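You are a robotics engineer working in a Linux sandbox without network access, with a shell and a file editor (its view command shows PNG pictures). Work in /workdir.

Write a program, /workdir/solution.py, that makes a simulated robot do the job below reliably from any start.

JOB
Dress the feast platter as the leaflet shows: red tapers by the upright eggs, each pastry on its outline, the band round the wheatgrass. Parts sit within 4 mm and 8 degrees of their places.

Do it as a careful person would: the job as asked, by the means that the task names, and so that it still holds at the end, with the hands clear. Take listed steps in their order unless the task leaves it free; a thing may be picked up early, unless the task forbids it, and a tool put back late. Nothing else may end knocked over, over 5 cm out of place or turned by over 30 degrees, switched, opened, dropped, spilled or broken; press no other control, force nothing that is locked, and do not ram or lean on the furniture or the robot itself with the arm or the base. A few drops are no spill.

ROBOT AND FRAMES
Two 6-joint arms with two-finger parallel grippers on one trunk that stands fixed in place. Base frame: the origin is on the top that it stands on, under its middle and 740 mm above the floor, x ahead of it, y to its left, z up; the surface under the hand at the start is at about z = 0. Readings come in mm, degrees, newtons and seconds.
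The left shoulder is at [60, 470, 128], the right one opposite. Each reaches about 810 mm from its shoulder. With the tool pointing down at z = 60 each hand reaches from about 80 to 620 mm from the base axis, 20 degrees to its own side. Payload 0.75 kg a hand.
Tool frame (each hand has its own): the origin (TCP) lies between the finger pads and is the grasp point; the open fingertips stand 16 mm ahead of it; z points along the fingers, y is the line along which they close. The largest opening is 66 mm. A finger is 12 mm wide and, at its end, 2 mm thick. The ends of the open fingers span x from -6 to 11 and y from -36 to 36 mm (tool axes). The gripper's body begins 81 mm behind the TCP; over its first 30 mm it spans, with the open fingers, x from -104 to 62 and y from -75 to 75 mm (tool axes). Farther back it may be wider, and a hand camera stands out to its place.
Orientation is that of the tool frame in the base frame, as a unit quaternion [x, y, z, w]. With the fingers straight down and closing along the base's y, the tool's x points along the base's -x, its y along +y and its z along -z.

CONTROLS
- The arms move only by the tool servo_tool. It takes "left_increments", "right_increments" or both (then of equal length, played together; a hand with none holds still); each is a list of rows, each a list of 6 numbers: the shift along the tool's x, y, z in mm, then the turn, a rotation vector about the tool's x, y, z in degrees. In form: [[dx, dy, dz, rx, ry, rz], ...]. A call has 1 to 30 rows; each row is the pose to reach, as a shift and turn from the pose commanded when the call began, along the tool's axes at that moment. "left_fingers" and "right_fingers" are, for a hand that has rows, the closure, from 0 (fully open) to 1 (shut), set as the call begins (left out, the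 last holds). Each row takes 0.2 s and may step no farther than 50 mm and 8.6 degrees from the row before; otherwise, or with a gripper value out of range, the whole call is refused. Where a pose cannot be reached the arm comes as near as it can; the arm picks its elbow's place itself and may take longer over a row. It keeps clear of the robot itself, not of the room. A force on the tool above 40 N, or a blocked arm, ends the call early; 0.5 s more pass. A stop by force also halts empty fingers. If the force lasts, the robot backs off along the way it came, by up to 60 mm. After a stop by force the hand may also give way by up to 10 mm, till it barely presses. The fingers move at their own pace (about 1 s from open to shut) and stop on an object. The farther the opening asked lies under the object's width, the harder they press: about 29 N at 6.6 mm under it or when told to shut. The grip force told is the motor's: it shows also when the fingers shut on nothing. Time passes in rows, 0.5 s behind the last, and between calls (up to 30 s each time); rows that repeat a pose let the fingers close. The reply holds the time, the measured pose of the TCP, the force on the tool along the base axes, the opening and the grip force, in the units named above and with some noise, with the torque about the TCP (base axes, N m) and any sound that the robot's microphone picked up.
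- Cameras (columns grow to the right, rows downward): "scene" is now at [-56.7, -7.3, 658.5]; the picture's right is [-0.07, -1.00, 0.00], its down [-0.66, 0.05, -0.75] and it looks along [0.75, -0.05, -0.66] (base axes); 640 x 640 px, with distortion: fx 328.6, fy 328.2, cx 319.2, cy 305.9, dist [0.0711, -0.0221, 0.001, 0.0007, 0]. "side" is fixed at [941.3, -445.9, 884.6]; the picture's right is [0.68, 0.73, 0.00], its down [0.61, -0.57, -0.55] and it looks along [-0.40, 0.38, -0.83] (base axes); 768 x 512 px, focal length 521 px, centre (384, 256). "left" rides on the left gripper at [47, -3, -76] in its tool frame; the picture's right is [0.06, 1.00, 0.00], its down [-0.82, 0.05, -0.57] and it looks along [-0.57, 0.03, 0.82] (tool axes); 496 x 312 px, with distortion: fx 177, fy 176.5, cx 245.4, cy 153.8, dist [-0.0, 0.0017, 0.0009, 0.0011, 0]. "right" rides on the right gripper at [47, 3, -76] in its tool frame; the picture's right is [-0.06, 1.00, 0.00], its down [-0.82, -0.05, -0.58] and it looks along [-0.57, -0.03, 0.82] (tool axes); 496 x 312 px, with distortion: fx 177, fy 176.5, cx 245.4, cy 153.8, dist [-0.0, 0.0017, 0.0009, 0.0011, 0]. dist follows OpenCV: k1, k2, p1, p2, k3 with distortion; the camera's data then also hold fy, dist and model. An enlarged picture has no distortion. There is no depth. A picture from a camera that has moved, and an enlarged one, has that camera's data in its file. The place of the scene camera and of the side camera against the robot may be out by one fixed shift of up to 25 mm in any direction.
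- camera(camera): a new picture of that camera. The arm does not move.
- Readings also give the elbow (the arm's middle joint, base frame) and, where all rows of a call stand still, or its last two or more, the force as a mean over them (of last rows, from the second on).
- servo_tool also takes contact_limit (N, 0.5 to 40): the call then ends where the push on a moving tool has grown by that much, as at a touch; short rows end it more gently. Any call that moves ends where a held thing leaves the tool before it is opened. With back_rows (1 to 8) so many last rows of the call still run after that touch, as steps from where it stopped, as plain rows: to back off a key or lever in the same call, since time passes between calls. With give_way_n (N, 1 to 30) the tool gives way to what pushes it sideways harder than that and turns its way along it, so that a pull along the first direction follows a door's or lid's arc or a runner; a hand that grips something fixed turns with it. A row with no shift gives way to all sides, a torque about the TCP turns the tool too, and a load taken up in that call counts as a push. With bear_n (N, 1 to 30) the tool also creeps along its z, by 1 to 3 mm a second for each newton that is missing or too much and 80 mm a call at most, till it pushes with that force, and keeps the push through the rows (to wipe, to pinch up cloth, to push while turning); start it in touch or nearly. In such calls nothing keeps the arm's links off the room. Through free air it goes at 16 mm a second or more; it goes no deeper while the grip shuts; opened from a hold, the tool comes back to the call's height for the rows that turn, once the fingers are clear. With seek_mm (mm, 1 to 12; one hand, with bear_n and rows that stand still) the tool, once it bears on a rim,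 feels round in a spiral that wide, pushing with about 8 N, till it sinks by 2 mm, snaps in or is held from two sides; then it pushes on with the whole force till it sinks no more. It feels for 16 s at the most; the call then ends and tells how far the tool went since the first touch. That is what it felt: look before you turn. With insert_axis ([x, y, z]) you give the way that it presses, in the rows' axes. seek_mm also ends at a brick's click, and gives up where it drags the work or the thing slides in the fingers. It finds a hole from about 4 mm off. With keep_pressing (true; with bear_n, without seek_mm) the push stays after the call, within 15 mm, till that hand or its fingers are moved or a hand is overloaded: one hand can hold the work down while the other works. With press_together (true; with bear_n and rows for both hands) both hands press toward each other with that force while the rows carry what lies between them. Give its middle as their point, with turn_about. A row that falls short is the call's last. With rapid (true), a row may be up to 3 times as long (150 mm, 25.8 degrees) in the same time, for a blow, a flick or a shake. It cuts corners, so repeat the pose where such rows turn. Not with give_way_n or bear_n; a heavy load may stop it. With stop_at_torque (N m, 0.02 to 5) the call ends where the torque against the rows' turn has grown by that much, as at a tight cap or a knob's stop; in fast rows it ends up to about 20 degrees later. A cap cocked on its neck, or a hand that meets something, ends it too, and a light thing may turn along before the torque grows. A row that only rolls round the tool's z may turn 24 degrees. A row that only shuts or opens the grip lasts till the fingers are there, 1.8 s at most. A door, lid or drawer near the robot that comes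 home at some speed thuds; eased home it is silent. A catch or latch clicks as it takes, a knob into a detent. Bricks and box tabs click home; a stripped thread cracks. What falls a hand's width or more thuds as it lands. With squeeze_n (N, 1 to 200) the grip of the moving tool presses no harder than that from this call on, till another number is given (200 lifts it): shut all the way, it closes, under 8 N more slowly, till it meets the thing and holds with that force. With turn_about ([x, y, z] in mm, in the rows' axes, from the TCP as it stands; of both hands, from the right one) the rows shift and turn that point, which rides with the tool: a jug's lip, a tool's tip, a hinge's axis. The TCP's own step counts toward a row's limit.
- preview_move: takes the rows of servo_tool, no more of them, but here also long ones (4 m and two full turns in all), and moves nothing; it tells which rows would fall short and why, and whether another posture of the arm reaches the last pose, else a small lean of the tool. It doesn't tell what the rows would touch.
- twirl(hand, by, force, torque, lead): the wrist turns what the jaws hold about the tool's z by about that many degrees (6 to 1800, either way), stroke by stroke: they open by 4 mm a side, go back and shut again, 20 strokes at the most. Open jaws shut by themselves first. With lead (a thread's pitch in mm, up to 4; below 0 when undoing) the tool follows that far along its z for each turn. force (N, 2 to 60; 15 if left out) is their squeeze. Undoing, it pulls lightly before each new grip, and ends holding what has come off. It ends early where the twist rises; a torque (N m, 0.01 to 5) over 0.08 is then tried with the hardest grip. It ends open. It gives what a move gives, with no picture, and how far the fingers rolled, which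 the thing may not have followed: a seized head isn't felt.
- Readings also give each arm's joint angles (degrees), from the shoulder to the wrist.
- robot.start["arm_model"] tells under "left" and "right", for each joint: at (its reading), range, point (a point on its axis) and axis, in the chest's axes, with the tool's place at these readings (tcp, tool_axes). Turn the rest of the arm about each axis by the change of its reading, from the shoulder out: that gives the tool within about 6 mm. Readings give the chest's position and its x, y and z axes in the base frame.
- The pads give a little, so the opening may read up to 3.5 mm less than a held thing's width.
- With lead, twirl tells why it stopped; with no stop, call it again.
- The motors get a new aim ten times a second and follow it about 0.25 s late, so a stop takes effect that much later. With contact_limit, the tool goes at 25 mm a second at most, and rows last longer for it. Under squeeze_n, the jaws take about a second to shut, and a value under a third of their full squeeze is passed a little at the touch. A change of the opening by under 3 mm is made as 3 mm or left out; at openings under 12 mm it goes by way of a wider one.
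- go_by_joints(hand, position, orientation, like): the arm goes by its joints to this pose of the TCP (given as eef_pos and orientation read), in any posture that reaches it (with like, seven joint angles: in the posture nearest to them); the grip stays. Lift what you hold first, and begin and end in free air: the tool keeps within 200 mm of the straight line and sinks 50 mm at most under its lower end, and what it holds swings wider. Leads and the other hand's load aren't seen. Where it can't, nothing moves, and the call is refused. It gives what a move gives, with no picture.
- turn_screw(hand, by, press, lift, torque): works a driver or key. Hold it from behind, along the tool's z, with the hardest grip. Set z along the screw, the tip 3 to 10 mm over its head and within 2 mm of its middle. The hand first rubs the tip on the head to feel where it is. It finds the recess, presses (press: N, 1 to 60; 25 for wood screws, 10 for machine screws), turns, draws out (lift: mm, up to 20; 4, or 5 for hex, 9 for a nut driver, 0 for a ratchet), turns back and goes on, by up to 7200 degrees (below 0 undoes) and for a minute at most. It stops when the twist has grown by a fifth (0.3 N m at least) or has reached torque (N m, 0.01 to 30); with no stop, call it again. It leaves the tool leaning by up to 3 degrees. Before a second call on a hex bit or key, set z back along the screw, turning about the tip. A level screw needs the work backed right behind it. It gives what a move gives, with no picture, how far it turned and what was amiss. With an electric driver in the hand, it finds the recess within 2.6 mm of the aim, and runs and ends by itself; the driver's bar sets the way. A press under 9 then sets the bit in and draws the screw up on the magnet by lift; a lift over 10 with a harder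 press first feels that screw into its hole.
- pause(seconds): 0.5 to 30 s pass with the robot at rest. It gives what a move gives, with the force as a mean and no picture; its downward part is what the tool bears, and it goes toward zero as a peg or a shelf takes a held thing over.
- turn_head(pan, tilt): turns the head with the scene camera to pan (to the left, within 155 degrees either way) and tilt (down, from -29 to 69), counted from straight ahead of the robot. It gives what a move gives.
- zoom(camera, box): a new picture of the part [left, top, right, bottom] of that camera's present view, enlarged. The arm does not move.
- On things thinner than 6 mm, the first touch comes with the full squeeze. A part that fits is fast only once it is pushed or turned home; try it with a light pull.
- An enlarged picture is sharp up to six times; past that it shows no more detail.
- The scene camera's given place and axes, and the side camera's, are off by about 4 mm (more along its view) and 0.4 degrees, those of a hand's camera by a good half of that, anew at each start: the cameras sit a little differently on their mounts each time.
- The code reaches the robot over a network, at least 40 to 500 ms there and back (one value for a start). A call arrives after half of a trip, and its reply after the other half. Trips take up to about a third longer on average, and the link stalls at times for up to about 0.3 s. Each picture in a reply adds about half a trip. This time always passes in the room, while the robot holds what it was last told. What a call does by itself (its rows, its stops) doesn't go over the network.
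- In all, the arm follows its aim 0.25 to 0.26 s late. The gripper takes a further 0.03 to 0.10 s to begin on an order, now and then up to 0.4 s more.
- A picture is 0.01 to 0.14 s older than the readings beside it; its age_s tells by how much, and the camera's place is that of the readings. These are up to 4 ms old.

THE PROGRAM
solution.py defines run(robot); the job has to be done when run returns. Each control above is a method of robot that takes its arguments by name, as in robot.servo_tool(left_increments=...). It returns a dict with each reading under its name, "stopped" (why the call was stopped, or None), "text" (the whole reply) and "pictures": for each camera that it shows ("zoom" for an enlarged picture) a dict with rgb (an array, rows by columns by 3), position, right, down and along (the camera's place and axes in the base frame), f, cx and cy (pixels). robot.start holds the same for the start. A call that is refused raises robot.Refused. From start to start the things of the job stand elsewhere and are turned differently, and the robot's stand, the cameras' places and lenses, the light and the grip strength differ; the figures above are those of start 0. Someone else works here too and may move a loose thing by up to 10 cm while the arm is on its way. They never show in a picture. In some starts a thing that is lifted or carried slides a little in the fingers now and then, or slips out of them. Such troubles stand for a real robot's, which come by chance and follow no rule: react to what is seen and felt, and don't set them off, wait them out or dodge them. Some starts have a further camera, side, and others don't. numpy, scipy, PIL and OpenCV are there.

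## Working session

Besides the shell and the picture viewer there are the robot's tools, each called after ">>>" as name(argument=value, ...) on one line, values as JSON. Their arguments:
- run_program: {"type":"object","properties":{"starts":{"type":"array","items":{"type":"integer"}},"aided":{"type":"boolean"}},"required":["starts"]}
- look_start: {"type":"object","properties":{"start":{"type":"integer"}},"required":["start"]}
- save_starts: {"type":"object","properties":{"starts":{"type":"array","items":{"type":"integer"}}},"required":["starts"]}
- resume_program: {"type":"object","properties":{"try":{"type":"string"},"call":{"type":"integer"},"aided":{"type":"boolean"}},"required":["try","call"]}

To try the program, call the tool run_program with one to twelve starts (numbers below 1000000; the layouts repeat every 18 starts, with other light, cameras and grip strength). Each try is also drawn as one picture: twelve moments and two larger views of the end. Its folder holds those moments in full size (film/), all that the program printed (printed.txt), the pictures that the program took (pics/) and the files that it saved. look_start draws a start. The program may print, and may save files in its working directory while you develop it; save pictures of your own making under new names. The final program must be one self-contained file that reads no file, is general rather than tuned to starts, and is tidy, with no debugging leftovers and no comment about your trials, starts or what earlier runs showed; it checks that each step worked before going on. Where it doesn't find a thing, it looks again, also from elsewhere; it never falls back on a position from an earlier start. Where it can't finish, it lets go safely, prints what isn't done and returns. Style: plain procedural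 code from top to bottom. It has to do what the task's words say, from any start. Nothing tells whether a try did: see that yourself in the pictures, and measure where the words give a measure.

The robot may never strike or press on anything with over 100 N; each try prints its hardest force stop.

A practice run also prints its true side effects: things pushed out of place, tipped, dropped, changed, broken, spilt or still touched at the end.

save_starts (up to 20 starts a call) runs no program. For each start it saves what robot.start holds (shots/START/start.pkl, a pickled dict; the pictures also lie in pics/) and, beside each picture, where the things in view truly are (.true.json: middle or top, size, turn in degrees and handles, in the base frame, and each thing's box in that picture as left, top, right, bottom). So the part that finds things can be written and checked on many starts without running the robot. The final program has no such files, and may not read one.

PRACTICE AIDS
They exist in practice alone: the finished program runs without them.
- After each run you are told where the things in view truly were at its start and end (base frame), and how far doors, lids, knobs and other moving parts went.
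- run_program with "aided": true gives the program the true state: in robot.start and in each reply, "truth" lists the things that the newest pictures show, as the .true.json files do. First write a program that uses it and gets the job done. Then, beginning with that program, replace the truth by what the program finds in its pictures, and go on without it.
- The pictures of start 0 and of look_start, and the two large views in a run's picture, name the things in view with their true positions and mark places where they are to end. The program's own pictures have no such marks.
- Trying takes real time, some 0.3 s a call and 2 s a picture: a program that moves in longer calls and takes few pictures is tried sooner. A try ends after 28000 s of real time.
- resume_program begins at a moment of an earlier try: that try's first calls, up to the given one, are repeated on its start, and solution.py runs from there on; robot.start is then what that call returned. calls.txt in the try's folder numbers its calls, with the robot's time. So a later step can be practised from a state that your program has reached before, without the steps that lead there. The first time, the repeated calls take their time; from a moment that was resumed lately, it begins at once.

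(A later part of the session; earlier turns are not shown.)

```bash
cd /workdir && cat src/p3a_models.py src/p3b_fit.py
```

```text
# ---------------------------------------------------------------- what the things look like

def saturation(colours):
    return (colours[..., 0] - colours[..., 2]) / (colours[..., 0] + 12)


def hue(colours):
    """Nought on red and grey, one on yellow."""
    red, green, blue = np.moveaxis(colours, -1, 0)
    return (green - blue) / np.maximum(red - blue, 0.14 * red + 8)


def ramp(values, low, high):
    return np.clip((values - low) / (high - low), 0, 1)


def redness(colours):
    return ramp((colours[..., 0] - 2.6 * colours[..., 1] + 1.6 * colours[..., 2]) / (colours[..., 0] + 20), 0.05, 0.4)


def not_red(colours):
    return 1 - redness(colours)


def yellowness(colours):
    return ramp(saturation(colours), 0.48, 0.72) * ramp(hue(colours), 0.5, 0.62) * ramp(hue(colours), 1.15, 0.95)


def greenness(colours):
    return ramp((colours[..., 1] - np.maximum(colours[..., 0], colours[..., 2])) / (colours[..., 1] + 8), -0.05, 0.15)


def leafiness(colours):
    """High on grass, half as high on the soil under it."""
    return 0.6 * greenness(colours) + 0.6 * ramp(colours[..., 2], 110, 35)


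def whiteness(colours):
    return 1.5 * ramp(np.abs(saturation(colours)), 0.45, 0.08) * ramp(colours[..., 0], 40, 80)


def bakedness(colours):
    return ramp(saturation(colours), 0.42, 0.66) * ramp(hue(colours), 0.1, 0.22) * ramp(hue(colours), 0.72, 0.62)


def glaze(colours):
    orange = ramp(hue(colours), 0.66, 0.56) * ramp(hue(colours), 0.2, 0.3)
    return orange * ramp(colours[..., 0] - colours[..., 2], 50, 140)


def paleness(colours):
    return ramp(saturation(colours), 0.68, 0.42) * ramp(colours[..., 0], 40, 80)


def creaminess(colours):
    return 8 * np.clip(hue(colours), 0.45, 0.8) * (colours[..., 0] > colours[..., 1])


def doughiness(colours):
    return ramp(hue(colours), 0.38, 0.58)


def darkness(colours):
    return -2.5 * np.log(np.maximum(colours[..., 2], 0) + 10)


def lightness(colours):
    return -darkness(colours)


def copper(colours):
    return ramp(saturation(colours), 0.42, 0.62)


def raw_dough(colours):
    return ramp(hue(colours), 0.42, 0.78) * ramp(saturation(colours), 0.7, 0.55) * ramp(colours[..., 0], 40, 80)


def sameness(lines):
    """Falls off along each line of colours as they come to differ from its first."""
    shades = np.log(np.maximum(lines, 0) + 25)
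    return -2 * norm(shades - shades[:, :1], axis=-1)


def morphed(values, operation):
    return cv2.morphologyEx(values, operation, np.ones((5, 5), np.uint8))


def stripiness(image):
    """High on a pakhlava's layers, in a picture of one mm a pixel."""
    shade = np.log(image[..., 1] + 25)
    return ramp(morphed(morphed(shade, cv2.MORPH_CLOSE) - morphed(shade, cv2.MORPH_OPEN), cv2.MORPH_OPEN), 0.1, 0.3)


def pinched_dough(image):
    """High on a shekerbura's pattern, in a picture of one mm a pixel."""
    grooves = morphed(np.log(image[..., 2] + 25), cv2.MORPH_BLACKHAT)
    return raw_dough(image) * ramp(cv2.blur(np.minimum(grooves, 0.15), (7, 7)), 0.03, 0.07)


def smooth_dough(image):
    return raw_dough(image) - pinched_dough(image)


def lathe(profile, count=32):
    return np.vstack([circle(radius, height, count) for radius, height in profile])


def box(xs, ys, zs):
    return np.array(list(itertools.product(xs, ys, zs)), float)


def beads(centres, radius):
    return np.c_[centres, np.full(len(centres), float(radius))]


def part(points, tint, count=None, depth=2.5, normals=None, facing=(0, 0, 1)):
    """A convex body, or with normals a flat mark, whose tint is stronger inside its outline than outside."""
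    return dict(points=points, tint=tint, count=count or len(points), depth=depth, normals=normals, facing=facing)


def coat(corners, tint, low=-1.0, high=1.0, density=1.0, side=1):
    """Points spread over a convex body where its normal rises by low to high, with their normals and their tint."""
    planes, size = faces(corners), np.ptp(corners, axis=0)
    points = corners.min(0) + size * (np.outer(np.arange(size.prod() * density // 100), [0.8192, 0.671, 0.5497]) % 1)
    depths = points @ planes[:, :3].T + planes[:, 3]
    normals, depth = planes[depths.argmax(1), :3], depths.max(1)
    keep = (np.abs(depth + 1) < 1) & (low <= normals[:, 2]) & (normals[:, 2] <= high)
    return (points - depth[:, None] * normals)[keep], side * normals[keep], tint


def model(parts, cover, solid=None, skin=(), **facts):
    """Parts are what is seen of a thing, cover is the balls that others keep clear of, solid what hides others.

    Skin lists points inside the thing with the tint that shows there; coats tell its look from all sides.
    """
    solid = [parts[0]["points"]] if solid is None else solid
    body = np.vstack(solid)
    ways = np.vstack([unit(lathe([(1, -1), (1, 0), (1, 1)], 12)), [[0, 0, -1], [0, 0, 1]]])
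    return dict(parts=parts, balls=np.vstack(cover), body=body, middle=(body.min(0) + body.max(0)) / 2,
                radius=norm(np.ptp(body, axis=0)) / 2, hulls=[np.c_[ways, -(ways @ p.T).max(1)] for p in solid],
                skin=skin, **facts)


def herringbone():
    points, normals = [], []
    for row, slope, count in ((-6, 1, 8), (0, -1, 8), (6, 1, 6)):
        along, across = unit(np.array([[5, 4 * slope, 0], [-4 * slope, 5, 0]]))
        for y, step, side in itertools.product(np.arange(count) * 4 - 2 * count + 2, (-1.7, 1.7), (-1, 1)):
            points.append([row + 0.6, y, 21.4 - 0.03 * row] + step * along + 0.7 * side * across)
            normals.append(side * across)
    return part(np.array(points), darkness, depth=0.65, normals=np.array(normals))


def layers():
    """The edges of the dark layers on a pakhlava's four sides."""
    edges = list(itertools.product(range(-15, 16, 10), enumerate((3.6, 6.5, 9, 11.6, 13.9, 16.6))))
    normals = np.array([[0.0, 0, k % 2 * 2 - 1] for _, (k, _) in edges])
    return [part(np.array([middle + np.cross([0, 0, step], facing) + [0, 0, z] for step, (_, z) in edges]),
                 darkness, None, 1.1, normals, facing) for middle, facing in zip(*edge_points(PRISM[:4], 38))]


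def flat_face(corners, tint, up):
    points, normals = edge_points(corners, 5)
    return part(points, tint, normals=normals, facing=(0, 0, up))


def placed_balls(kind, pose):
    return np.c_[apply(pose, KINDS[kind]["balls"][:, :3]), KINDS[kind]["balls"][:, 3]]


def taper_model(tint):
    stick = lathe([(5.8, 0), (5.8, 80.2), (3.1, 87.5)], 16)
    return model([part(stick, tint, 48), part(stick[16:], tint, 24)],
                 [beads(box([0], [0], range(4, 90, 6)), 6.7)],
                 skin=[(box([0], [0], range(22, 80, 5)), tint)], coats=[coat(stick, tint)],
                 count=3, hand="right", width=12)


LATITUDES = np.radians(np.linspace(-90, 90, 21))
EGG = lathe(zip(20.3 * np.cos(LATITUDES) * (1 - 0.06 * np.sin(LATITUDES)),
                np.maximum(26.3 + 27.6 * np.sin(LATITUDES), 0)), 24)
POT, GRASS = lathe([(23.5, 0), (28.5, 33), (28.5, 35.5)]), lathe([(23.2, 36), (22.5, 89)], 24)
BAND, NUT = lathe([(28.25, 0), (28.25, 17)]), lathe([(5.2, 21.5), (5.7, 24), (2, 27.5)], 12)
DIAMOND = edge_points(np.array([[33.0, 0, 0], [0, 20, 0], [-33, 0, 0], [0, -20, 0]]), 4.5)[0]
PRISM = np.vstack([[[33, 0, z], [0, 20, z], [-33, 0, z], [0, -20, z]] for z in (0.0, 20.5)])
HALF_DISC = np.array([[35.7 * np.cos(a) - 15, 34.7 * np.sin(a), 0] for a in LATITUDES])
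DOME = apply(turn("y", 1.8), np.vstack([HALF_DISC * scale + [x, 0, z]
                                        for scale, x, z in ((1, 0, 12.2), (0.82, -0.8, 17.7), (0.58, -1, 21.2))]))
MOON = np.vstack([HALF_DISC * 0.92 - [1.2, 0, 0], HALF_DISC * 0.98 + [0, 0, 4], DOME])
CRUST = edge_points(HALF_DISC[::2] * 0.92, 4.5)[0]
SHEET = np.array([[x, y, z] for x, z in ((0, 0), (-144, 263), (-149, 261)) for y in (-210, 210)], float)
STAND = edge_points(np.array([[0.0, -210, 2], [0, 210, 2], [-190, 210, 2], [-190, -210, 2]]), 8)
BOARD_TOP, BOARD_HALF = 10.0, np.array([144.0, 119.0])
BOARD = box(*np.outer(BOARD_HALF, [-1, 1]), [BOARD_TOP])
PLATE = lathe([(161, -FLOOR), (167.7, 12)], 72)
KINDS = {
    "pot": model([part(GRASS, leafiness, 48), part(POT[32:], whiteness, 48), part(POT, whiteness, 32)],
                 [beads(lathe([(19.5, 6), (21, 14), (22.5, 22), (23, 30)], 20), 6),
                  beads(lathe([(12, z) for z in (44, 55, 66, 77, 88)], 8), 12.5)],
                 [POT, lathe([(24, 36), (25.5, 98)])],
                 skin=[(lathe([(12, 58), (12, 72)], 8), greenness)],
                 coats=[coat(POT, whiteness, -1, 0.5, 0.5), coat(GRASS, greenness, -0.5, 1, 0.5)],
                 count=1, hand="right", width=57),
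    "band": model([part(BAND, redness, 64, 1.7), *[part(circle(24.8, z, 32), not_red, 24, 1.7) for z in (0, 17)]],
                  [beads(lathe([(24.8, 4), (24.8, 14)], 30), 4)],
                  skin=[(lathe([(26.5, 5), (26.5, 13)], 16), redness)],
                  coats=[coat(BAND, redness, -0.5, 0.5, side=side) for side in (1, -1)],
                  count=1, hand="right", width=56.5),
    "red taper": taper_model(redness),
    "yellow taper": taper_model(yellowness),
    "egg": model([part(EGG, redness, 64)], [[[0, 0, 19, 19.5], [0, 0, 25, 21.2], [0, 0, 32, 19.3], [0, 0, 38, 16]]],
                 skin=[(lathe([(12, 26), (10, 38)], 8), redness)], coats=[coat(EGG, redness)],
                 count=3, hand="right", width=42),
    "pakhlava": model([part(PRISM, bakedness, 48), part(PRISM[4:], glaze, 32), part(NUT, paleness, 24)],
                      [beads(np.vstack([DIAMOND * 0.88 + [0, 0, z] for z in (5, 12, 18)]), 2.8), [[0, 0, 16, 12]]],
                      skin=[(DIAMOND * 0.55 + [0, 0, 6], bakedness), (circle(1.5, 24.5, 4), paleness)],
                      coats=[coat(PRISM, stripiness, -0.5, 0.5), coat(PRISM, glaze, 0.5),
                             coat(PRISM, doughiness, -1, -0.5, 0.6), coat(NUT, paleness, -0.5, 1, 4)],
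                      count=6, hand="left", width=34.2),
    "shekerbura": model([herringbone(), part(DOME, creaminess, 48)],
                        [beads(np.vstack([CRUST + [0, 0, 5], CRUST + [0, 0, 12], CRUST * 0.7 + [0, 0, 18]]), 3.4),
                         beads(box([1], [-12, 0, 12], [10]), 11)], [np.vstack([HALF_DISC, DOME])],
                        skin=[(CRUST * 0.6 + [0, 0, 7], doughiness)],
                        coats=[coat(MOON, raw_dough, -0.9), coat(MOON, smooth_dough, -1, -0.9),
                               coat(box((-8, 9), (-15, 15), (10, 21.4)), pinched_dough, 0.5, 1, 1.5)],
                        count=3, hand="left", width=36),
    "cup": model([], [beads(lathe([(21.5, 6), (21.5, 16.5)], 22), 4)], [lathe([(25, 0), (25, 20)], 12)]),
    "holder": model([], [beads(circle(8, 7.5, 8), 5)], [lathe([(12, 0), (12, 12)], 12)]),
    "ring": model([], [beads(lathe([(20.5, 8), (20.5, 17.5)], 24), 3)], [lathe([(23.5, 0), (23.5, 20)], 12)]),
    "socket": model([], [beads(lathe([(6.5, 7), (6.5, 13)], 8), 3.5)], [lathe([(9.5, 0), (9.5, 16)], 12)]),
    "collar": model([], [beads(circle(26.5, 4, 24), 3.5)], [lathe([(28.5, 0), (28.5, 6.5)], 12)]),
    "platter": model([part(PLATE, copper, 120), part(MARK_POINTS[::2], whiteness, None, 2.5, MARK_NORMALS[::2])],
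                     [beads(circle(165, 9.5, 190), 3)], [PLATE * [1, 1, 0]]),
    "board": model([part(BOARD, creaminess, 160, 3), part(BOARD, lightness, 80, 3)], [np.zeros((0, 4))]),
    "leaflet": model([part(STAND[0][STAND[0][:, 0] < -15], whiteness, None, 3, STAND[1][STAND[0][:, 0] < -15])],
                     [beads(box([-146 * t], range(-195, 200, 26), [263 * t]), 20) for t in np.linspace(0.03, 0.96, 12)],
                     [SHEET]),
    "tea things": model([], [beads(box([-150, -110, -70], range(215, 400, 40), [35]), 45),
                             beads(box([-150], range(250, 400, 30), [80]), 40),
                             beads(box(range(20, 230, 35), range(215, 400, 35), [5]), 32)],
                        [box([-190, -30], [160, 400], [0, 10])]),
}
ALL_ROUND = {"pakhlava": [part(PRISM, bakedness, 40), flat_face(PRISM[4:], glaze, 1),
                          flat_face(PRISM[:4], creaminess, -1), part(NUT, paleness, 16), *layers()],
             "shekerbura": [herringbone(), part(MOON, raw_dough, 48), part(MOON, sameness, 48),
                            part(MOON[MOON[:, 0] < -14], sameness, 32)]}
# A fallen pastry counts as overturned when it is taken by its sides, as upended when by its top and base.
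FALLEN = {f"{how} {sort}": dict(KINDS[sort], sort=sort, parts=parts, skin=(), width=width)
          for sort, parts in ALL_ROUND.items() for how, width in (("overturned", KINDS[sort]["width"]), ("upended", 21))}
KINDS.update(FALLEN)
LOOSE = ("pot", "red taper", "yellow taper", "band", "egg", "pakhlava", "shekerbura")
PASTRIES = ("pakhlava", "shekerbura", *FALLEN)


# ---------------------------------------------------------------- fitting outlines

STEP = np.array([0.2, 0.3, 0.3, 0.2, 0, -0.2, -0.3, -0.3, -0.2])


def outline(view, pose, piece, count):
    """Points round a part's outline in the picture, with their pixels and outward normals."""
    points = apply(pose, piece["points"])
    pixels = project(view, points)
    if piece["normals"] is not None:
        ahead = np.cross(piece["facing"], piece["normals"]) @ pose[:3, :3].T
        return points, pixels, unit((project(view, points + 0.2 * ahead) - pixels)[:, ::-1] * [-1, 1])
    order = cv2.convexHull(pixels.astype(np.float32), returnPoints=False)[:, 0]
    order = np.r_[order, order[0]]
    sides = np.diff(pixels[order], axis=0)
    arc = np.r_[0, np.cumsum(norm(sides, axis=1) + 1e-6)]
    along = (np.arange(count) + 0.5) / count * arc[-1]
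    k = np.searchsorted(arc, along) - 1
    share = ((along - arc[k]) / (arc[k + 1] - arc[k]))[:, None]
    rim = points[order[k]] * (1 - share) + points[order[k + 1]] * share
    return rim, project(view, rim), unit(sides[k, ::-1] * [1, -1])


def middle_of(kind, pose):
    return apply(pose, KINDS[kind]["middle"])


def sort_of(kind):
    """What a thing is, whichever way up it lies."""
    return KINDS[kind].get("sort", kind)


def look_alike(kind, other):
    """Whether the other thing makes this one's outline hard to tell, even from behind it."""
    theirs, mine = KINDS[other]["parts"], KINDS[kind]["parts"]
    return kind in LOOSE and (theirs[0]["tint"] is mine[0]["tint"] if theirs else other in ("socket", "ring"))


def blockers(view, kind, pose, others, alike=True):
    """Faces of the bodies that may hide a thing from the camera, with or without those that look like it."""
    eye, found = view["pose"][:3, 3], list(view["arms"])
    ray = middle_of(kind, pose) - eye
    for other in others:
        its_pose, towards = other["pose"], middle_of(other["kind"], other["pose"]) - eye
        scale = min(1, 0.6 * norm(ray) / norm(towards)) if alike and look_alike(kind, other["kind"]) else 1
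        nearest = ray * np.clip(scale * towards @ ray / (ray @ ray), 0, 1)
        if norm(scale * towards - nearest) < KINDS[kind]["radius"] + KINDS[other["kind"]]["radius"]:
            its_pose = frame(eye, scale * np.eye(3)) @ frame(-eye) @ its_pose
            wider = [0, 0, 0, scale < 1 and other["kind"] == kind]
            found += [(planes - wider) @ inv(its_pose) for planes in KINDS[other["kind"]]["hulls"]]
    return found


def behind(eye, points, bodies):
    """Which points lie behind one of the convex bodies, seen from the eye."""
    covered = np.zeros(len(points), bool)
    for planes in bodies:
        start, end = planes[:, :3] @ eye + planes[:, 3], points @ planes[:, :3].T + planes[:, 3]
        crossing = start / np.where(np.abs(start - end) < 1e-9, 1e-9, start - end)
        enter = np.where(start > 0, np.where(end > 0, 1.0, crossing), 0).max(1)
        covered |= enter < np.where((start <= 0) & (end > 0), crossing, 1).min(1)
    return covered


def hidden(view, points, bodies):
    pixels = project(view, points)
    outside = np.any((pixels < 3) | (pixels > np.array(view["image"].shape[1::-1]) - 3), 1)
    return outside | behind(view["pose"][:3, 3], points, bodies)


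def find_edges(view, pose, piece, reach, bodies):
    """Look across a part's outline, within reach mm, for the place where its tint falls off."""
    rim, pixels, normals = outline(view, pose, piece, piece["count"])
    scale, reach = view["f"] / norm(rim.mean(0) - view["pose"][:3, 3]), min(reach, 2 * piece["depth"] ** 1.6)
    width = max(0.9 / scale, 0.4 + 0.12 * reach)
    offsets = np.arange(-reach - 1.7 * width, reach + 1.8 * width, width / 3) * scale
    lines = pixels[:, None] + normals[:, None] * offsets[:, None]
    colours = sum(sample(view["image"], lines + k * normals[:, None, ::-1] * [1, -1]) for k in (-1.2, 0, 1.2)) / 3
    values = piece["tint"](np.nan_to_num(colours)) + 0 * colours[..., 0]
    steps, contrast = (np.nan_to_num(sliding_window_view(row, 9, 1) @ STEP) for row in (values, colours))
    steps *= ramp(norm(contrast, axis=-1), 4, 14)
    nearness = 1 / (1 + 0.5 * (offsets[4:-4] / (reach * scale)) ** 2)
    found, strength, _ = peak_offset(steps * nearness, offsets[4:-4])
    shown = piece["normals"] is None or unit(view["pose"][:3, 3] - rim) @ pose[:3, :3] @ piece["facing"] > 0.15
    clear = ~hidden(view, rim, bodies) & shown
    return dict(points=apply(inv(pose), rim), pixels=pixels + normals * found[:, None], normals=normals, clear=clear,
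                strength=clear * ramp(strength, 0.1, 0.45), scale=np.full(len(rim), scale))


def all_edges(view, pose, parts, reach, bodies):
    edges = [find_edges(view, pose, piece, reach, bodies) for piece in parts]
    return dict({key: np.concatenate([edge[key] for edge in edges]) for key in edges[0]},
                view={key: view[key] for key in ("camera", "pose", "f", "centre")})


def edge_errors(edges, pose):
    """How far, in mm, the outline at this pose lies from the edges found."""
    return np.sum((project(edges["view"], apply(pose, edges["points"])) - edges["pixels"]) * edges["normals"],
                  1) / edges["scale"]


def agreement(edges, pose):
    """The share of the visible outline that the picture bears out."""
    return np.sum(edges["strength"] * ramp(np.abs(edge_errors(edges, pose)), 1.2, 0.15)) / max(edges["clear"].sum(), 1)


def colouring(view, kind, pose, others):
    """How far the picture shows the thing's colours inside its outline."""
    shares, bodies = [], blockers(view, kind, pose, others, False)
    for points, tint in KINDS[kind]["skin"]:
        points = apply(pose, points)
        points = points[~hidden(view, points, bodies)]
        shares += [np.mean(tint(sample(view["image"], project(view, points))))] if len(points) > 2 else []
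    return min(shares, default=1.0)


def height_over_ground(kind, pose):
    points = apply(pose, KINDS[kind]["body"])
    return np.min(points[:, 2] - ground(points))


def belief(kind, guess, doubt, axes=np.eye(3), grounded=False):
    """What is expected of a pose before looking: a function that gives its surprise."""
    def surprise(pose):
        tilt = (pose[:3, :3] @ guess[:3, :3].T)[[2, 0, 1, 1, 2, 0], [1, 2, 0, 2, 0, 1]]
        change = np.r_[(middle_of(kind, pose) - middle_of(kind, guess)) @ axes, 28.65 * (tilt[:3] - tilt[3:]) @ axes]
        return np.r_[change / doubt, [height_over_ground(kind, pose) / 0.4] if grounded else []]
    return surprise


def adjust(kind, pose, sightings, surprise, reach, slack=(0.01,)):
    """The pose that best meets the edges of one or more pictures.

    Each picture may be shifted by its slack, and may show the thing a little stouter or thinner.
    """
    drift, centre = np.zeros((len(sightings), 4)), frame(KINDS[kind]["middle"])
    spread = np.c_[slack, slack, slack, np.full(len(slack), 0.4)]
    weight = np.concatenate([edges["strength"] / (0.3 + 1.2 / edges["scale"]) ** 2 for edges in sightings])
    for _ in range(2 * len(sightings)):
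        def misfit(change):
            trial, drifts = pose @ centre @ from_row(change[:6]) @ inv(centre), drift + change[6:].reshape(-1, 4)
            errors = [edge_errors(edges, frame(off[:3]) @ trial) + off[3] for edges, off in zip(sightings, drifts)]
            return np.concatenate(errors + [surprise(trial), (drifts / spread).ravel()])
        error, slope = jacobian(misfit, 6 + drift.size)
        trust = np.r_[weight / (1 + (2.5 * error[:len(weight)] / reach) ** 2) ** 2, np.ones(len(error) - len(weight))]
        change = -np.linalg.solve(slope.T @ (slope * trust[:, None]), slope.T @ (trust * error))
        pose, drift = pose @ centre @ from_row(change[:6]) @ inv(centre), drift + change[6:].reshape(-1, 4)
    return pose


def straightened(view, points, grain, border):
    """The picture round the points at grain mm a pixel; the scene camera's as if it looked straight down."""
    pose = frame(view["pose"][:3, 3]) @ turn("x", 180) if view["camera"] == "scene" else view["pose"]
    small = dict(pose=pose, f=np.median(apply(inv(pose), points)[:, 2]) / grain, centre=np.zeros(2))
    pixels = np.clip(project(small, points), -2 * small["f"], 2 * small["f"])
    small["centre"] = border - pixels.min(0)
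    grid = np.stack(np.meshgrid(*[np.arange(int(size) + 2 * border) + 0.5 for size in np.ptp(pixels, axis=0)]), -1)
    blur = 0.4 * grain * view["f"] / norm(points.mean(0) - pose[:3, 3])
    return dict(small, image=sample(cv2.GaussianBlur(view["image"], (0, 0), blur),
                                    project(view, pose[:3, 3] + 100 * rays(small, grid))))


def candidates(view, parts, poses, span, grain, taken=()):
    """Shift each rough pose about by span mm to where the picture resembles the thing; best first."""
    spots, half = np.array([apply(pose, parts[0]["points"].mean(0)) for pose in poses]), int(span / grain)
    small = straightened(view, np.vstack([apply(pose, piece["points"]) for pose in poses for piece in parts]),
                         grain, half + 12)
    image = small["image"]
    free = np.ones(image.shape[:2], np.float32)
    for other in taken:
        for piece in KINDS[other["kind"]]["parts"]:
            if piece["normals"] is None and piece["tint"] is not not_red:
                cv2.fillConvexPoly(free, np.int32(outline(small, other["pose"], piece, 32)[1]), np.nan)
    windows = [sliding_window_view(np.pad(piece["tint"](np.nan_to_num(image)) * free + 0 * image[..., 0], half,
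                                          constant_values=np.nan), (2 * half + 1,) * 2) for piece in parts]
    found = []
    for pose, spot in zip(poses, spots):
        score, count = 0, 0
        for piece, window in zip(parts, windows):
            _, pixels, normals = outline(small, pose, piece, piece["count"] // 2)
            inner, outer = (np.clip(np.int32(pixels + way * piece["depth"] / grain * normals), 0,
                                    np.array(image.shape[1::-1]) - 1).T for way in (-1, 1))
            steps = np.clip(window[inner[1], inner[0]] - window[outer[1], outer[0]], -0.5, 0.5)
            score, count = score + np.nansum(steps, 0), count + len(pixels)
        for row, column in np.argwhere((score == cv2.dilate(score, np.ones((9, 9)))) & (score > 0.06 * count)):
            there = at_height(small, project(small, spot) + [column - half, row - half], spot[2])
            found.append((score[row, column] / count, frame(there - spot) @ pose))
    return [pose for _, pose in sorted(found, key=lambda item: -item[0])]


def sight(view, kind, guesses, span, expect, others, parts=None):
    """Fit a thing to one picture from the best of some guesses; expect gives the belief that goes with a guess."""
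    parts = parts or KINDS[kind]["parts"]
    bodies = blockers(view, kind, guesses[0], others)
    rough = span and candidates(view, parts, guesses, span, min(piece["depth"] for piece in parts) / 1.6)
    best = dict(kind=kind, agreement=0.0, view=view)
    for pose in (rough or guesses[:1])[:3]:
        surprise = expect(pose)
        for reach in (4, 2.5, 1.5, 1.2):
            edges = all_edges(view, pose, parts, reach, bodies)
            pose = adjust(kind, pose, [edges], surprise, reach)
        if agreement(edges, pose) >= best["agreement"]:
            best.update(pose=pose, agreement=agreement(edges, pose), edges=edges, visible=edges["clear"].mean(),
                        colouring=colouring(view, kind, pose, others))
        if best["agreement"] > 0.8:
            break
    return best
```

```bash
cd /workdir && cat src/p3c_world.py
```

```text
# ---------------------------------------------------------------- keeping track of the table

STRIPS = (-570, -430, -290, -150, -10, 110, 230, 360, 480)
FLAT = np.cos(np.radians(5))
# For a thing in a fitting: how high it sits, the height on it at which it is held, and its play there.
SEATS = {("egg", "cup"): (3.3, 25, 4), ("egg", "ring"): (2, 25, 0.6), ("band", "pot"): (36, 0, 2.5),
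         ("pot", "collar"): (0, 3, 0.5), ("red taper", "socket"): (0, 7, 0.4), ("yellow taper", "socket"): (0, 7, 0.4)}
LIKENESS = {"pot": 0.27, "red taper": 0.5, "yellow taper": 0.47, "band": 0.36, "egg": 0.5, "pakhlava": 0.45,
            "shekerbura": 0.42, "platter": 0.4, **dict.fromkeys(FALLEN, 0.4)}


def ground(points, margin=0.0):
    """Height of the table, board or platter under the points."""
    height = np.where(norm(points[..., :2] - WORLD["platter"][:2, 3], axis=-1) < 163 + margin, FLOOR, 0.0)
    for board in WORLD["boards"]:
        inside = np.all(np.abs((points - board[:3, 3]) @ board[:3, :2]) < BOARD_HALF + margin, -1)
        height = np.where(inside, BOARD_TOP, height)
    return height


def on_platter(pose, platter=None):
    return norm(pose[:2, 3] - (WORLD["platter"] if platter is None else platter)[:2, 3]) < 160


def scenery(*but):
    """All that stands on the table, but for the given things and those in a hand."""
    platter = WORLD["platter"]
    fittings = ([dict(kind="platter", pose=platter), dict(kind="collar", pose=platter)]
                + [dict(kind="ring", pose=platter @ turn("z", a) @ shift(122)) for a in (60, 180, 300)]
                + [dict(kind="socket", pose=platter @ turn("z", a) @ shift(65)) for a in range(0, 360, 60)])
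    but += tuple(ARM[hand]["held"] for hand in HANDS)
    return [thing for thing in WORLD["fixed"] + fittings + WORLD["things"] if not any(thing is one for one in but)]


def obstacles(*but):
    return np.vstack([placed_balls(thing["kind"], thing["pose"]) for thing in scenery(*but)])


def seat(kind, pose):
    """Where the thing sits in a fitting: its point that is held there, where that belongs, and the play."""
    for other in scenery() if kind == "egg" or pose[2, 2] > 0.9 else ():
        if (kind, other["kind"]) in SEATS:
            height, held_at, play = SEATS[kind, other["kind"]]
            place = apply(other["pose"], [0, 0, height + held_at])
            if norm((apply(pose, [0, 0, held_at]) - place)[:2]) < (8 if kind == "pot" else 13):
                return [0, 0, held_at], place, play
    return None


def sunk_in(kind, pose, others):
    """How deep a thing at this pose would lie in each of the balls."""
    mine = placed_balls(kind, pose)
    return np.max(mine[:, 3:] + others[:, 3] - norm(mine[:, None, :3] - others[:, :3], axis=-1), 0)


def downhill(kind, pose):
    """The way that a pastry may slope off a board's edge, or nothing where the ground is flat."""
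    if kind not in PASTRIES:
        return None
    ring = circle(38, 0, 36)
    heights = ground(ring + pose[:3, 3])
    return heading(-heights @ ring) if np.ptp(heights) > 5 else None


def resting(kind, pose):
    if downhill(kind, pose) is not None:
        level = min(ground(pose[:3, 3] + circle(38, 0, 36)), key=lambda height: abs(height - pose[2, 3]))
        return shift(*pose[:2, 3], level) @ turn("z", heading(pose[:3, 0])) if pose[2, 2] > FLAT else pose
    fitting = seat(kind, pose)
    return shift(z=fitting[1][2] - apply(pose, fitting[0])[2] if fitting else -height_over_ground(kind, pose)) @ pose


def along_ray(view, kind, pose, rise):
    """The pose that lies so much higher and looks the same from this camera."""
    ray = middle_of(kind, pose) - view["pose"][:3, 3]
    return frame(ray * rise / min(ray[2], -1)) @ pose


def set_down(view, kind, pose):
    for _ in range(2):
        pose = along_ray(view, kind, pose, resting(kind, pose)[2, 3] - pose[2, 3])
    return resting(kind, pose)


def flat_sight(view, kind, guesses, span, others=(), parts=None):
    return sight(view, kind, guesses, span, lambda pose: belief(kind, pose, [9, 9, 0.01, 0.01, 0.01, 4]), others, parts)


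def find_furniture(robot):
    """Find the leaflet's stand and both boards, and with them the holders, cups, tea things and the table's edge."""
    found = []
    for kind, x, y, yaws in (("leaflet", 290, 0, range(-30, 31, 2)), ("board", 490, 290, range(-10, 11)),
                             ("board", 490, -350, range(-10, 11))):
        for span in (110, 220):
            view = look(robot, "scene", around((x - 100 * (kind == "leaflet"), y), 150 + span))
            seen = flat_sight(view, kind, [shift(x, y) @ turn("z", yaw) for yaw in yaws], span, found[:1])
            if seen["agreement"] > 0.22:
                break
        else:
            raise Trouble(f"the {kind} was not found")
        found.append(seen)
    leaflet, left, right = (seen["pose"] for seen in found)
    WORLD["boards"] = [left, right]
    WORLD.setdefault("edge", min(left[0, 3], right[0, 3]) + 230)
    WORLD["fixed"] = ([dict(kind="leaflet", pose=leaflet), WORLD.setdefault("tea", dict(kind="tea things", pose=left))]
                      + [dict(kind="cup", pose=right @ shift(100, y, BOARD_TOP)) for y in (-78, 0, 78)]
                      + [dict(kind="holder", pose=right @ shift(x, y - 1, BOARD_TOP))
                         for x in (-114, -61) for y in (-75, 0, 75)])


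def leanings(view, kind, pose):
    """The pose, or for a pastry by a board's edge the ways that it may lie there."""
    way, found = downhill(kind, pose), []
    if way is None:
        return [pose]
    level = frame(pose[:3, 3]) @ turn("z", heading(pose[:3, 0]))
    skew = wrap(way - heading(WORLD["boards"][0][:3, 0]), 90)
    slopes = itertools.product((way - skew, way)[:1 + (abs(skew) > 12)], (9, 18, 27), [0])
    for way, tilt, lowest in [(0, 0, BOARD_TOP), (0, 0, 0), *slopes]:
        lean = spun(kind, level, [tilt], turn("z", way)[:3, :3], "y")[0]
        lean = along_ray(view, kind, lean, lowest - apply(lean, KINDS[kind]["body"])[:, 2].min())
        if (ground(lean[:3, 3], 3 if lowest > FLOOR else -5) > FLOOR) == (lowest > FLOOR):
            found.append(lean)
    return found or [pose]


def resting_belief(kind, pose):
    """What is expected of a thing that rests somewhere about this pose."""
    if downhill(kind, pose) is not None:
        return belief(kind, pose, [8, 8, 0.4, 1.5, 1.5, 15] if pose[2, 2] > FLAT else [8, 8, 1.5, 4, 4, 15])
    if seat(kind, pose):
        (point, place, play), rough = seat(kind, pose), belief(kind, pose, [8, 8, 8, 4, 4, 15])
        return lambda trial: np.r_[rough(trial), (apply(trial, point) - place) / [play, play, 0.7]]
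    tilt = 1.0 if pose[2, 2] > 0.999 and not on_platter(pose) else 4.0
    return belief(kind, pose, [8, 8, 8, tilt, tilt, 15], grounded=True)


def resting_sight(view, kind, guesses, span, others):
    return sight(view, kind, [set_down(view, kind, guess) for guess in guesses], span,
                 lambda pose: resting_belief(kind, set_down(view, kind, pose)), others)


def convincing(seen, share=1.0, visible=0.25):
    return seen["agreement"] > share * LIKENESS[seen["kind"]] and seen["visible"] > visible and seen["colouring"] > 0.5


def spun(kind, pose, angles, axes=np.eye(3), axis="z"):
    """The pose turned about its middle by each of the angles."""
    pivot = frame(middle_of(kind, pose), axes)
    return [pivot @ turn(axis, angle) @ inv(pivot) @ pose for angle in angles]


def attitudes(kind, fallen):
    """The ways a thing may rest."""
    if kind in PASTRIES:
        return [turn("z", yaw) for yaw in range(0, 180 if kind == "pakhlava" else 360, 15)]
    lying = [turn("z", yaw) @ turn("y", {"egg": 101, "pot": 97}.get(kind, 90))
             for yaw in range(0, 360, 10 if "taper" in kind else 20)]
    return [np.eye(4)] + lying * (fallen or kind == "egg")


def askew(pose, tilt):
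    """The ways that an egg may lie in a cup or ring at this tilt."""
    upright = frame(middle_of("egg", pose) - KINDS["egg"]["middle"])
    return [spun("egg", upright, [tilt], turn("z", yaw)[:3, :3], "y")[0] for yaw in range(0, 360, 30)]


def missing(kind):
    return KINDS[sort_of(kind)]["count"] - sum(sort_of(thing["kind"]) == sort_of(kind) for thing in WORLD["things"])


def overlaps(kind, pose, limit):
    """Whether a thing at this pose would lie inside one that is known."""
    return any(sunk_in(kind, pose, placed_balls(other["kind"], other["pose"])).max() > limit
               for other in WORLD["things"]
               if norm(other["pose"][:3, 3] - pose[:3, 3]) < 130 and {kind, other["kind"]} != {"pot", "band"})


def framed(view, kind, pose):
    return not hidden(view, apply(pose, KINDS[kind]["body"]), []).any()


def admit(seen):
    """Add a sighting to the things known, unless it is weak, lies where nothing can or has proved false before."""
    kind, pose = seen["kind"], seen["pose"]
    false = any(kind == its and norm(middle_of(kind, pose) - place) < 9 for its, place in WORLD["mirages"])
    share = 1.1 if kind == "shekerbura" else 1.0 if on_platter(pose) else 0.82
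    weak = not convincing(seen, share + 0.3 * ramp(seen["visible"], 0.6, 0.25))
    beyond = middle_of(kind, pose)[0] > WORLD["edge"] + 15 or abs(pose[1, 3]) > 620
    if not missing(kind) or weak or false or beyond or overlaps(kind, pose, 5.5):
        return False
    WORLD["things"].append(seen)
    return True


def rough_poses(view, kind, centres, fallen):
    """Where near the centres the picture roughly resembles a thing of this kind; best first."""
    tint = KINDS[kind]["parts"][0]["tint"]
    level = [shift(z=7 - apply(pose, KINDS[kind]["body"])[:, 2].min()) @ pose for pose in attitudes(kind, fallen)]
    poses = [frame([*centre, 0] - middle_of(kind, pose) * [1, 1, 0]) @ pose for centre in centres for pose in level]
    rough = candidates(view, [piece for piece in KINDS[kind]["parts"] if piece["normals"] is None], poses, 65, 1.5,
                       [thing for thing in WORLD["things"] if KINDS[thing["kind"]]["parts"][0]["tint"] is tint])
    return [pose for pose in rough[:400] if framed(view, kind, pose)]


def merit(seen):
    """Ranks rival sightings of one thing."""
    return seen["agreement"] + 0.12 * seen["pose"][2, 2] + 0.2 * (seen["colouring"] > 0.5)


def search(view, kind, centres, fallen):
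    """Add the things of this kind that show near the centres and are not known yet."""
    rough, failures = rough_poses(view, kind, centres, fallen), 0
    while rough and missing(kind) and failures < 4:
        alike = [norm(middle_of(kind, pose) - middle_of(kind, rough[0])) < 14 for pose in rough]
        here, rough = list(itertools.compress(rough, alike)), [pose for pose, same in zip(rough, alike) if not same]
        if overlaps(kind, here[0], 8):
            continue
        if kind in PASTRIES:
            tries = [(spun(kind, lean, range(0, 180 if kind == "pakhlava" else 360, 6), lean[:3, :3]), 13)
                     for lean in leanings(view, kind, here[0])]
        else:
            tries = [(spun(kind, pose, (0, -7, 7)), 5) for upright in (True, False)
                     for pose in [pose for pose in here if (pose[2, 2] > 0.7) == upright][:2]]
        failures += not admit(max((resting_sight(view, kind, *trial, scenery()) for trial in tries), key=merit))


def forget(thing):
    WORLD["things"] = [other for other in WORLD["things"] if other is not thing]
    WORLD["lost"].append((sort_of(thing["kind"]), middle_of(thing["kind"], thing["pose"])))


def distrust(thing):
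    """Forget the thing, and do not take what shows there for it again."""
    forget(thing)
    WORLD["mirages"].append((thing["kind"], middle_of(thing["kind"], thing["pose"])))
    raise Trouble(f"the {thing['kind']} is not as it seemed")


def recheck(view):
    """Confirm, follow or forget each known thing that the picture should show.

    What was once seen to sit in its fitting on the platter stays there as long as its colours show.
    """
    for thing in [thing for thing in scenery() if sort_of(thing["kind"]) in LOOSE]:
        kind, pose, others = thing["kind"], thing["pose"], scenery(thing)
        bodies = blockers(view, kind, pose, others)
        edges = framed(view, kind, pose) and all_edges(view, pose, KINDS[kind]["parts"], 1.2, bodies)
        if not edges or edges["clear"].mean() < 0.3:
            continue
        borne, thing["view"] = agreement(edges, pose), view
        shows = on_platter(pose) and colouring(view, kind, pose, others) > 0.5
        if borne < 1.3 * LIKENESS[kind] and not (shows and thing.get("seated") and kind not in PASTRIES):
            seen = not thing.get("perched") and resting_sight(view, kind, spun(kind, pose, (0, -6, 6)), 8, others)
            if seen and convincing(seen, 0.9) and seen["agreement"] > borne + 0.12:
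                thing.update(seen)
            elif borne < 0.55 * LIKENESS[kind] and edges["clear"].mean() > 0.45 and not (shows and in_place(thing)):
                forget(thing)
        thing["seated"] = in_place(thing)


def move_platter(pose):
    for thing in scenery():
        if sort_of(thing["kind"]) in LOOSE and on_platter(thing["pose"]):
            thing["pose"] = pose @ inv(WORLD["platter"]) @ thing["pose"]
    WORLD["platter"] = pose


def find_platter(robot, wide=True):
    """Follow the platter, with what lies on it; returns the picture, or nothing where it is not found nearby."""
    for span, yaws in ((10, (0, -3, 3)), (140, range(-56, 57, 4)))[:1 + wide]:
        for _ in range(2):
            before = WORLD["platter"]
            view = look(robot, "scene", around(before[:3, 3], 165 + span, 0, 60))
            others = [thing for thing in scenery() if thing["kind"] != "platter"]
            seen = flat_sight(view, "platter", spun("platter", before, yaws), span, others)
            if seen["agreement"] < LIKENESS["platter"] * (0.6 if span > 10 else 1):
                break
            move_platter(shift(*seen["pose"][:2, 3], FLOOR) @ turn("z", heading(seen["pose"][:3, 0])))
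            if span == 10:
                return view
            span, yaws = 10, (0, -3, 3)
    if wide:
        raise Trouble("the platter was not found")
    return None


def survey(robot, everywhere=False):
    """Check the platter and the side of the table that is worked from next; look all over for whatever is missing."""
    views, boards = {}, WORLD["edge"] - 222

    def strip(x, y):
        if (x, y) not in views:
            views[x, y] = look(robot, "scene", box([x - 200, x + 200], [y - 105, y + 105], [0, 100]))
            recheck(views[x, y])
        return views[x, y]

    view = find_platter(robot)
    recheck(view)
    for kind, slot in open_slots(filter(missing, LOOSE)):
        seen = resting_sight(view, kind, [WORLD["platter"] @ slot], 0, scenery())
        if not admit(seen) and kind == "egg" and seen["colouring"] > 0.9 and seen["visible"] > 0.2:
            admit(dict(seen, agreement=1, visible=1, pose=askew(WORLD["platter"] @ slot, 12)[0]))
    for thing in WORLD["things"]:
        if not on_platter(thing["pose"]) and (everywhere or sort_of(thing["kind"]) in next_step()):
            x = boards + (35 if thing["pose"][0, 3] > boards - 135 else -130)
            strip(x, min(STRIPS, key=lambda y: abs(y - thing["pose"][1, 3]) - 60 * ((x, y) in views)))
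    for (x, fallen), kind in itertools.product(((35, False), (-130, False), (35, True), (-130, True)), LOOSE):
        home = 300 if KINDS[kind]["hand"] == "left" else -350
        for y in sorted(STRIPS, key=lambda y: abs(y - home)):
            if missing(kind) and abs(y - home) < 500 and (everywhere or kind in next_step() or x > 0 and not fallen):
                search(strip(boards + x, y), kind, box(boards + x + np.array([-150, -40, 70, 170]), [y - 40, y + 40],
                                                       [0])[:, :2], fallen)


def inspect(robot, hand, thing):
    """Refine a resting thing's pose with the hand's camera; trouble where it is not there."""
    kind, pose, others = thing["kind"], thing["pose"], scenery(thing)
    view = look(robot, hand, around(middle_of(kind, pose), KINDS[kind]["radius"] + 8, 0, 2 * middle_of(kind, pose)[2]))
    if thing.get("perched"):
        close = sight(view, kind, [pose], 0, lambda guess: belief(kind, guess, [1.5, 1.5, 0.7, 1, 1, 2]), others)
        if close["agreement"] < 0.65 * LIKENESS[kind]:
            distrust(thing)
        thing["pose"] = close["pose"]
        return
    yaws = [0, -18, 18] if kind in PASTRIES and pose[2, 2] < FLAT else [0]
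    yaws += [yaw + 180 for yaw in yaws if kind == "shekerbura"]
    families = [spun(kind, lean, (0, -6, 6))
                for way in spun(kind, pose, yaws) for lean in leanings(thing["view"], kind, way)]
    if kind == "egg":
        ways = [set_down(thing["view"], kind, frame(middle_of(kind, pose) - middle_of(kind, way)) @ way)
                for way in attitudes(kind, True)]
        families += [ways[:1], ways[1:]]
        families += [askew(pose, tilt) for tilt in range(25, 180, 25) if seat(kind, pose) and pose[2, 2] < FLAT]
    best, share = (-np.inf, None, None), 0.5 if kind == "pot" and pose[2, 2] > 0.9 else 0.85
    for guesses in families:
        close = resting_sight(view, kind, guesses, 9, others)
        far = resting_sight(thing["view"], kind, [close["pose"]], 9, others)
        apart = norm(middle_of(kind, close["pose"]) - middle_of(kind, far["pose"]))
        score = close["agreement"] + far["agreement"] - apart / 12
        if convincing(close, share) and apart < 7 and score > best[0]:
            best = (score, close, far)
    if best[1] is None:
        distrust(thing)
    thing["pose"] = merged(kind, [seen for seen in best[1:] if convincing(seen, share)],
                           resting_belief(kind, resting(kind, best[1]["pose"])), hand)


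def merged(kind, sightings, surprise, trusted):
    """One pose from the sightings of a hand's camera and of the scene camera, true to the trusted one."""
    slack = [0.25 if seen["view"]["camera"] == trusted else 0.8 for seen in sightings]
    pose = sightings[0]["pose"]
    for reach in (12, 4, 2):
        pose = adjust(kind, pose, [seen["edges"] for seen in sightings], surprise, reach, slack)
    return pose


FIRM, SLACK = [1, 0.7, 1, 1, 1.2, 1.5], [3, 1, 3, 2, 6, 3]


def sight_held(view, kind, poses, span, doubt, hold):
    return sight(view, kind, poses, span, lambda rough: belief(kind, rough, doubt, hold[:3, :3]), scenery())


def support(sightings):
    """The share of all visible outline that the pictures bear out."""
    return np.average([seen["agreement"] for seen in sightings], weights=[seen["visible"] + 0.01 for seen in sightings])


def has_slid(robot, hand, measure):
    """Look whether the held thing has moved in the fingers and, if asked, measure how it sits there."""
    thing, hold = ARM[hand]["held"], tool(hand)
    kind, pose, pivot = thing["kind"], hold @ thing["in_hand"], hold @ frame(PAD)
    span = middle_of(kind, pose) + (KINDS[kind]["radius"] + 6) * box(*[(-0.8, 0.8)] * 3)
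    views = [look(robot, camera, span) for camera in (("scene",) if kind == "pot" else (hand, "scene")[:1 + measure])]
    sightings, slid = [sight_held(view, kind, [pose], 0, FIRM, hold) for view in views], False
    if support(sightings) < 1.3 * LIKENESS[kind] and sightings[0]["visible"] > 0.3:
        guesses = [pivot @ turn("y", angle) @ inv(pivot) @ pose for angle in sorted(range(-42, 43, 6), key=abs)]
        guesses += spun(kind, pose, range(-48, 49, 6), pose[:3, :3]) if kind in PASTRIES else []
        fits = [sight_held(views[0], kind, *trial, SLACK, hold) for trial in ((guesses[:3], 5), (guesses, 16))]
        first = max(fits, key=lambda seen: seen["agreement"] * min(seen["visible"], sightings[0]["visible"]))
        again = [first] + [sight_held(view, kind, [first["pose"]], 5, SLACK, hold) for view in views[1:]]
        if convincing(first, 0.85) and support(again) > support(sightings) + (0.12 if measure else 0.28):
            sightings, slid = again, True
    sightings = [seen for seen in sightings if convincing(seen, 0.7, 0.15)]
    if sightings and (measure or slid):
        pose = merged(kind, sightings, belief(kind, pose, SLACK if slid else FIRM, hold[:3, :3]), "scene")
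    thing["pose"], thing["in_hand"] = pose, inv(hold) @ pose
    return slid
```

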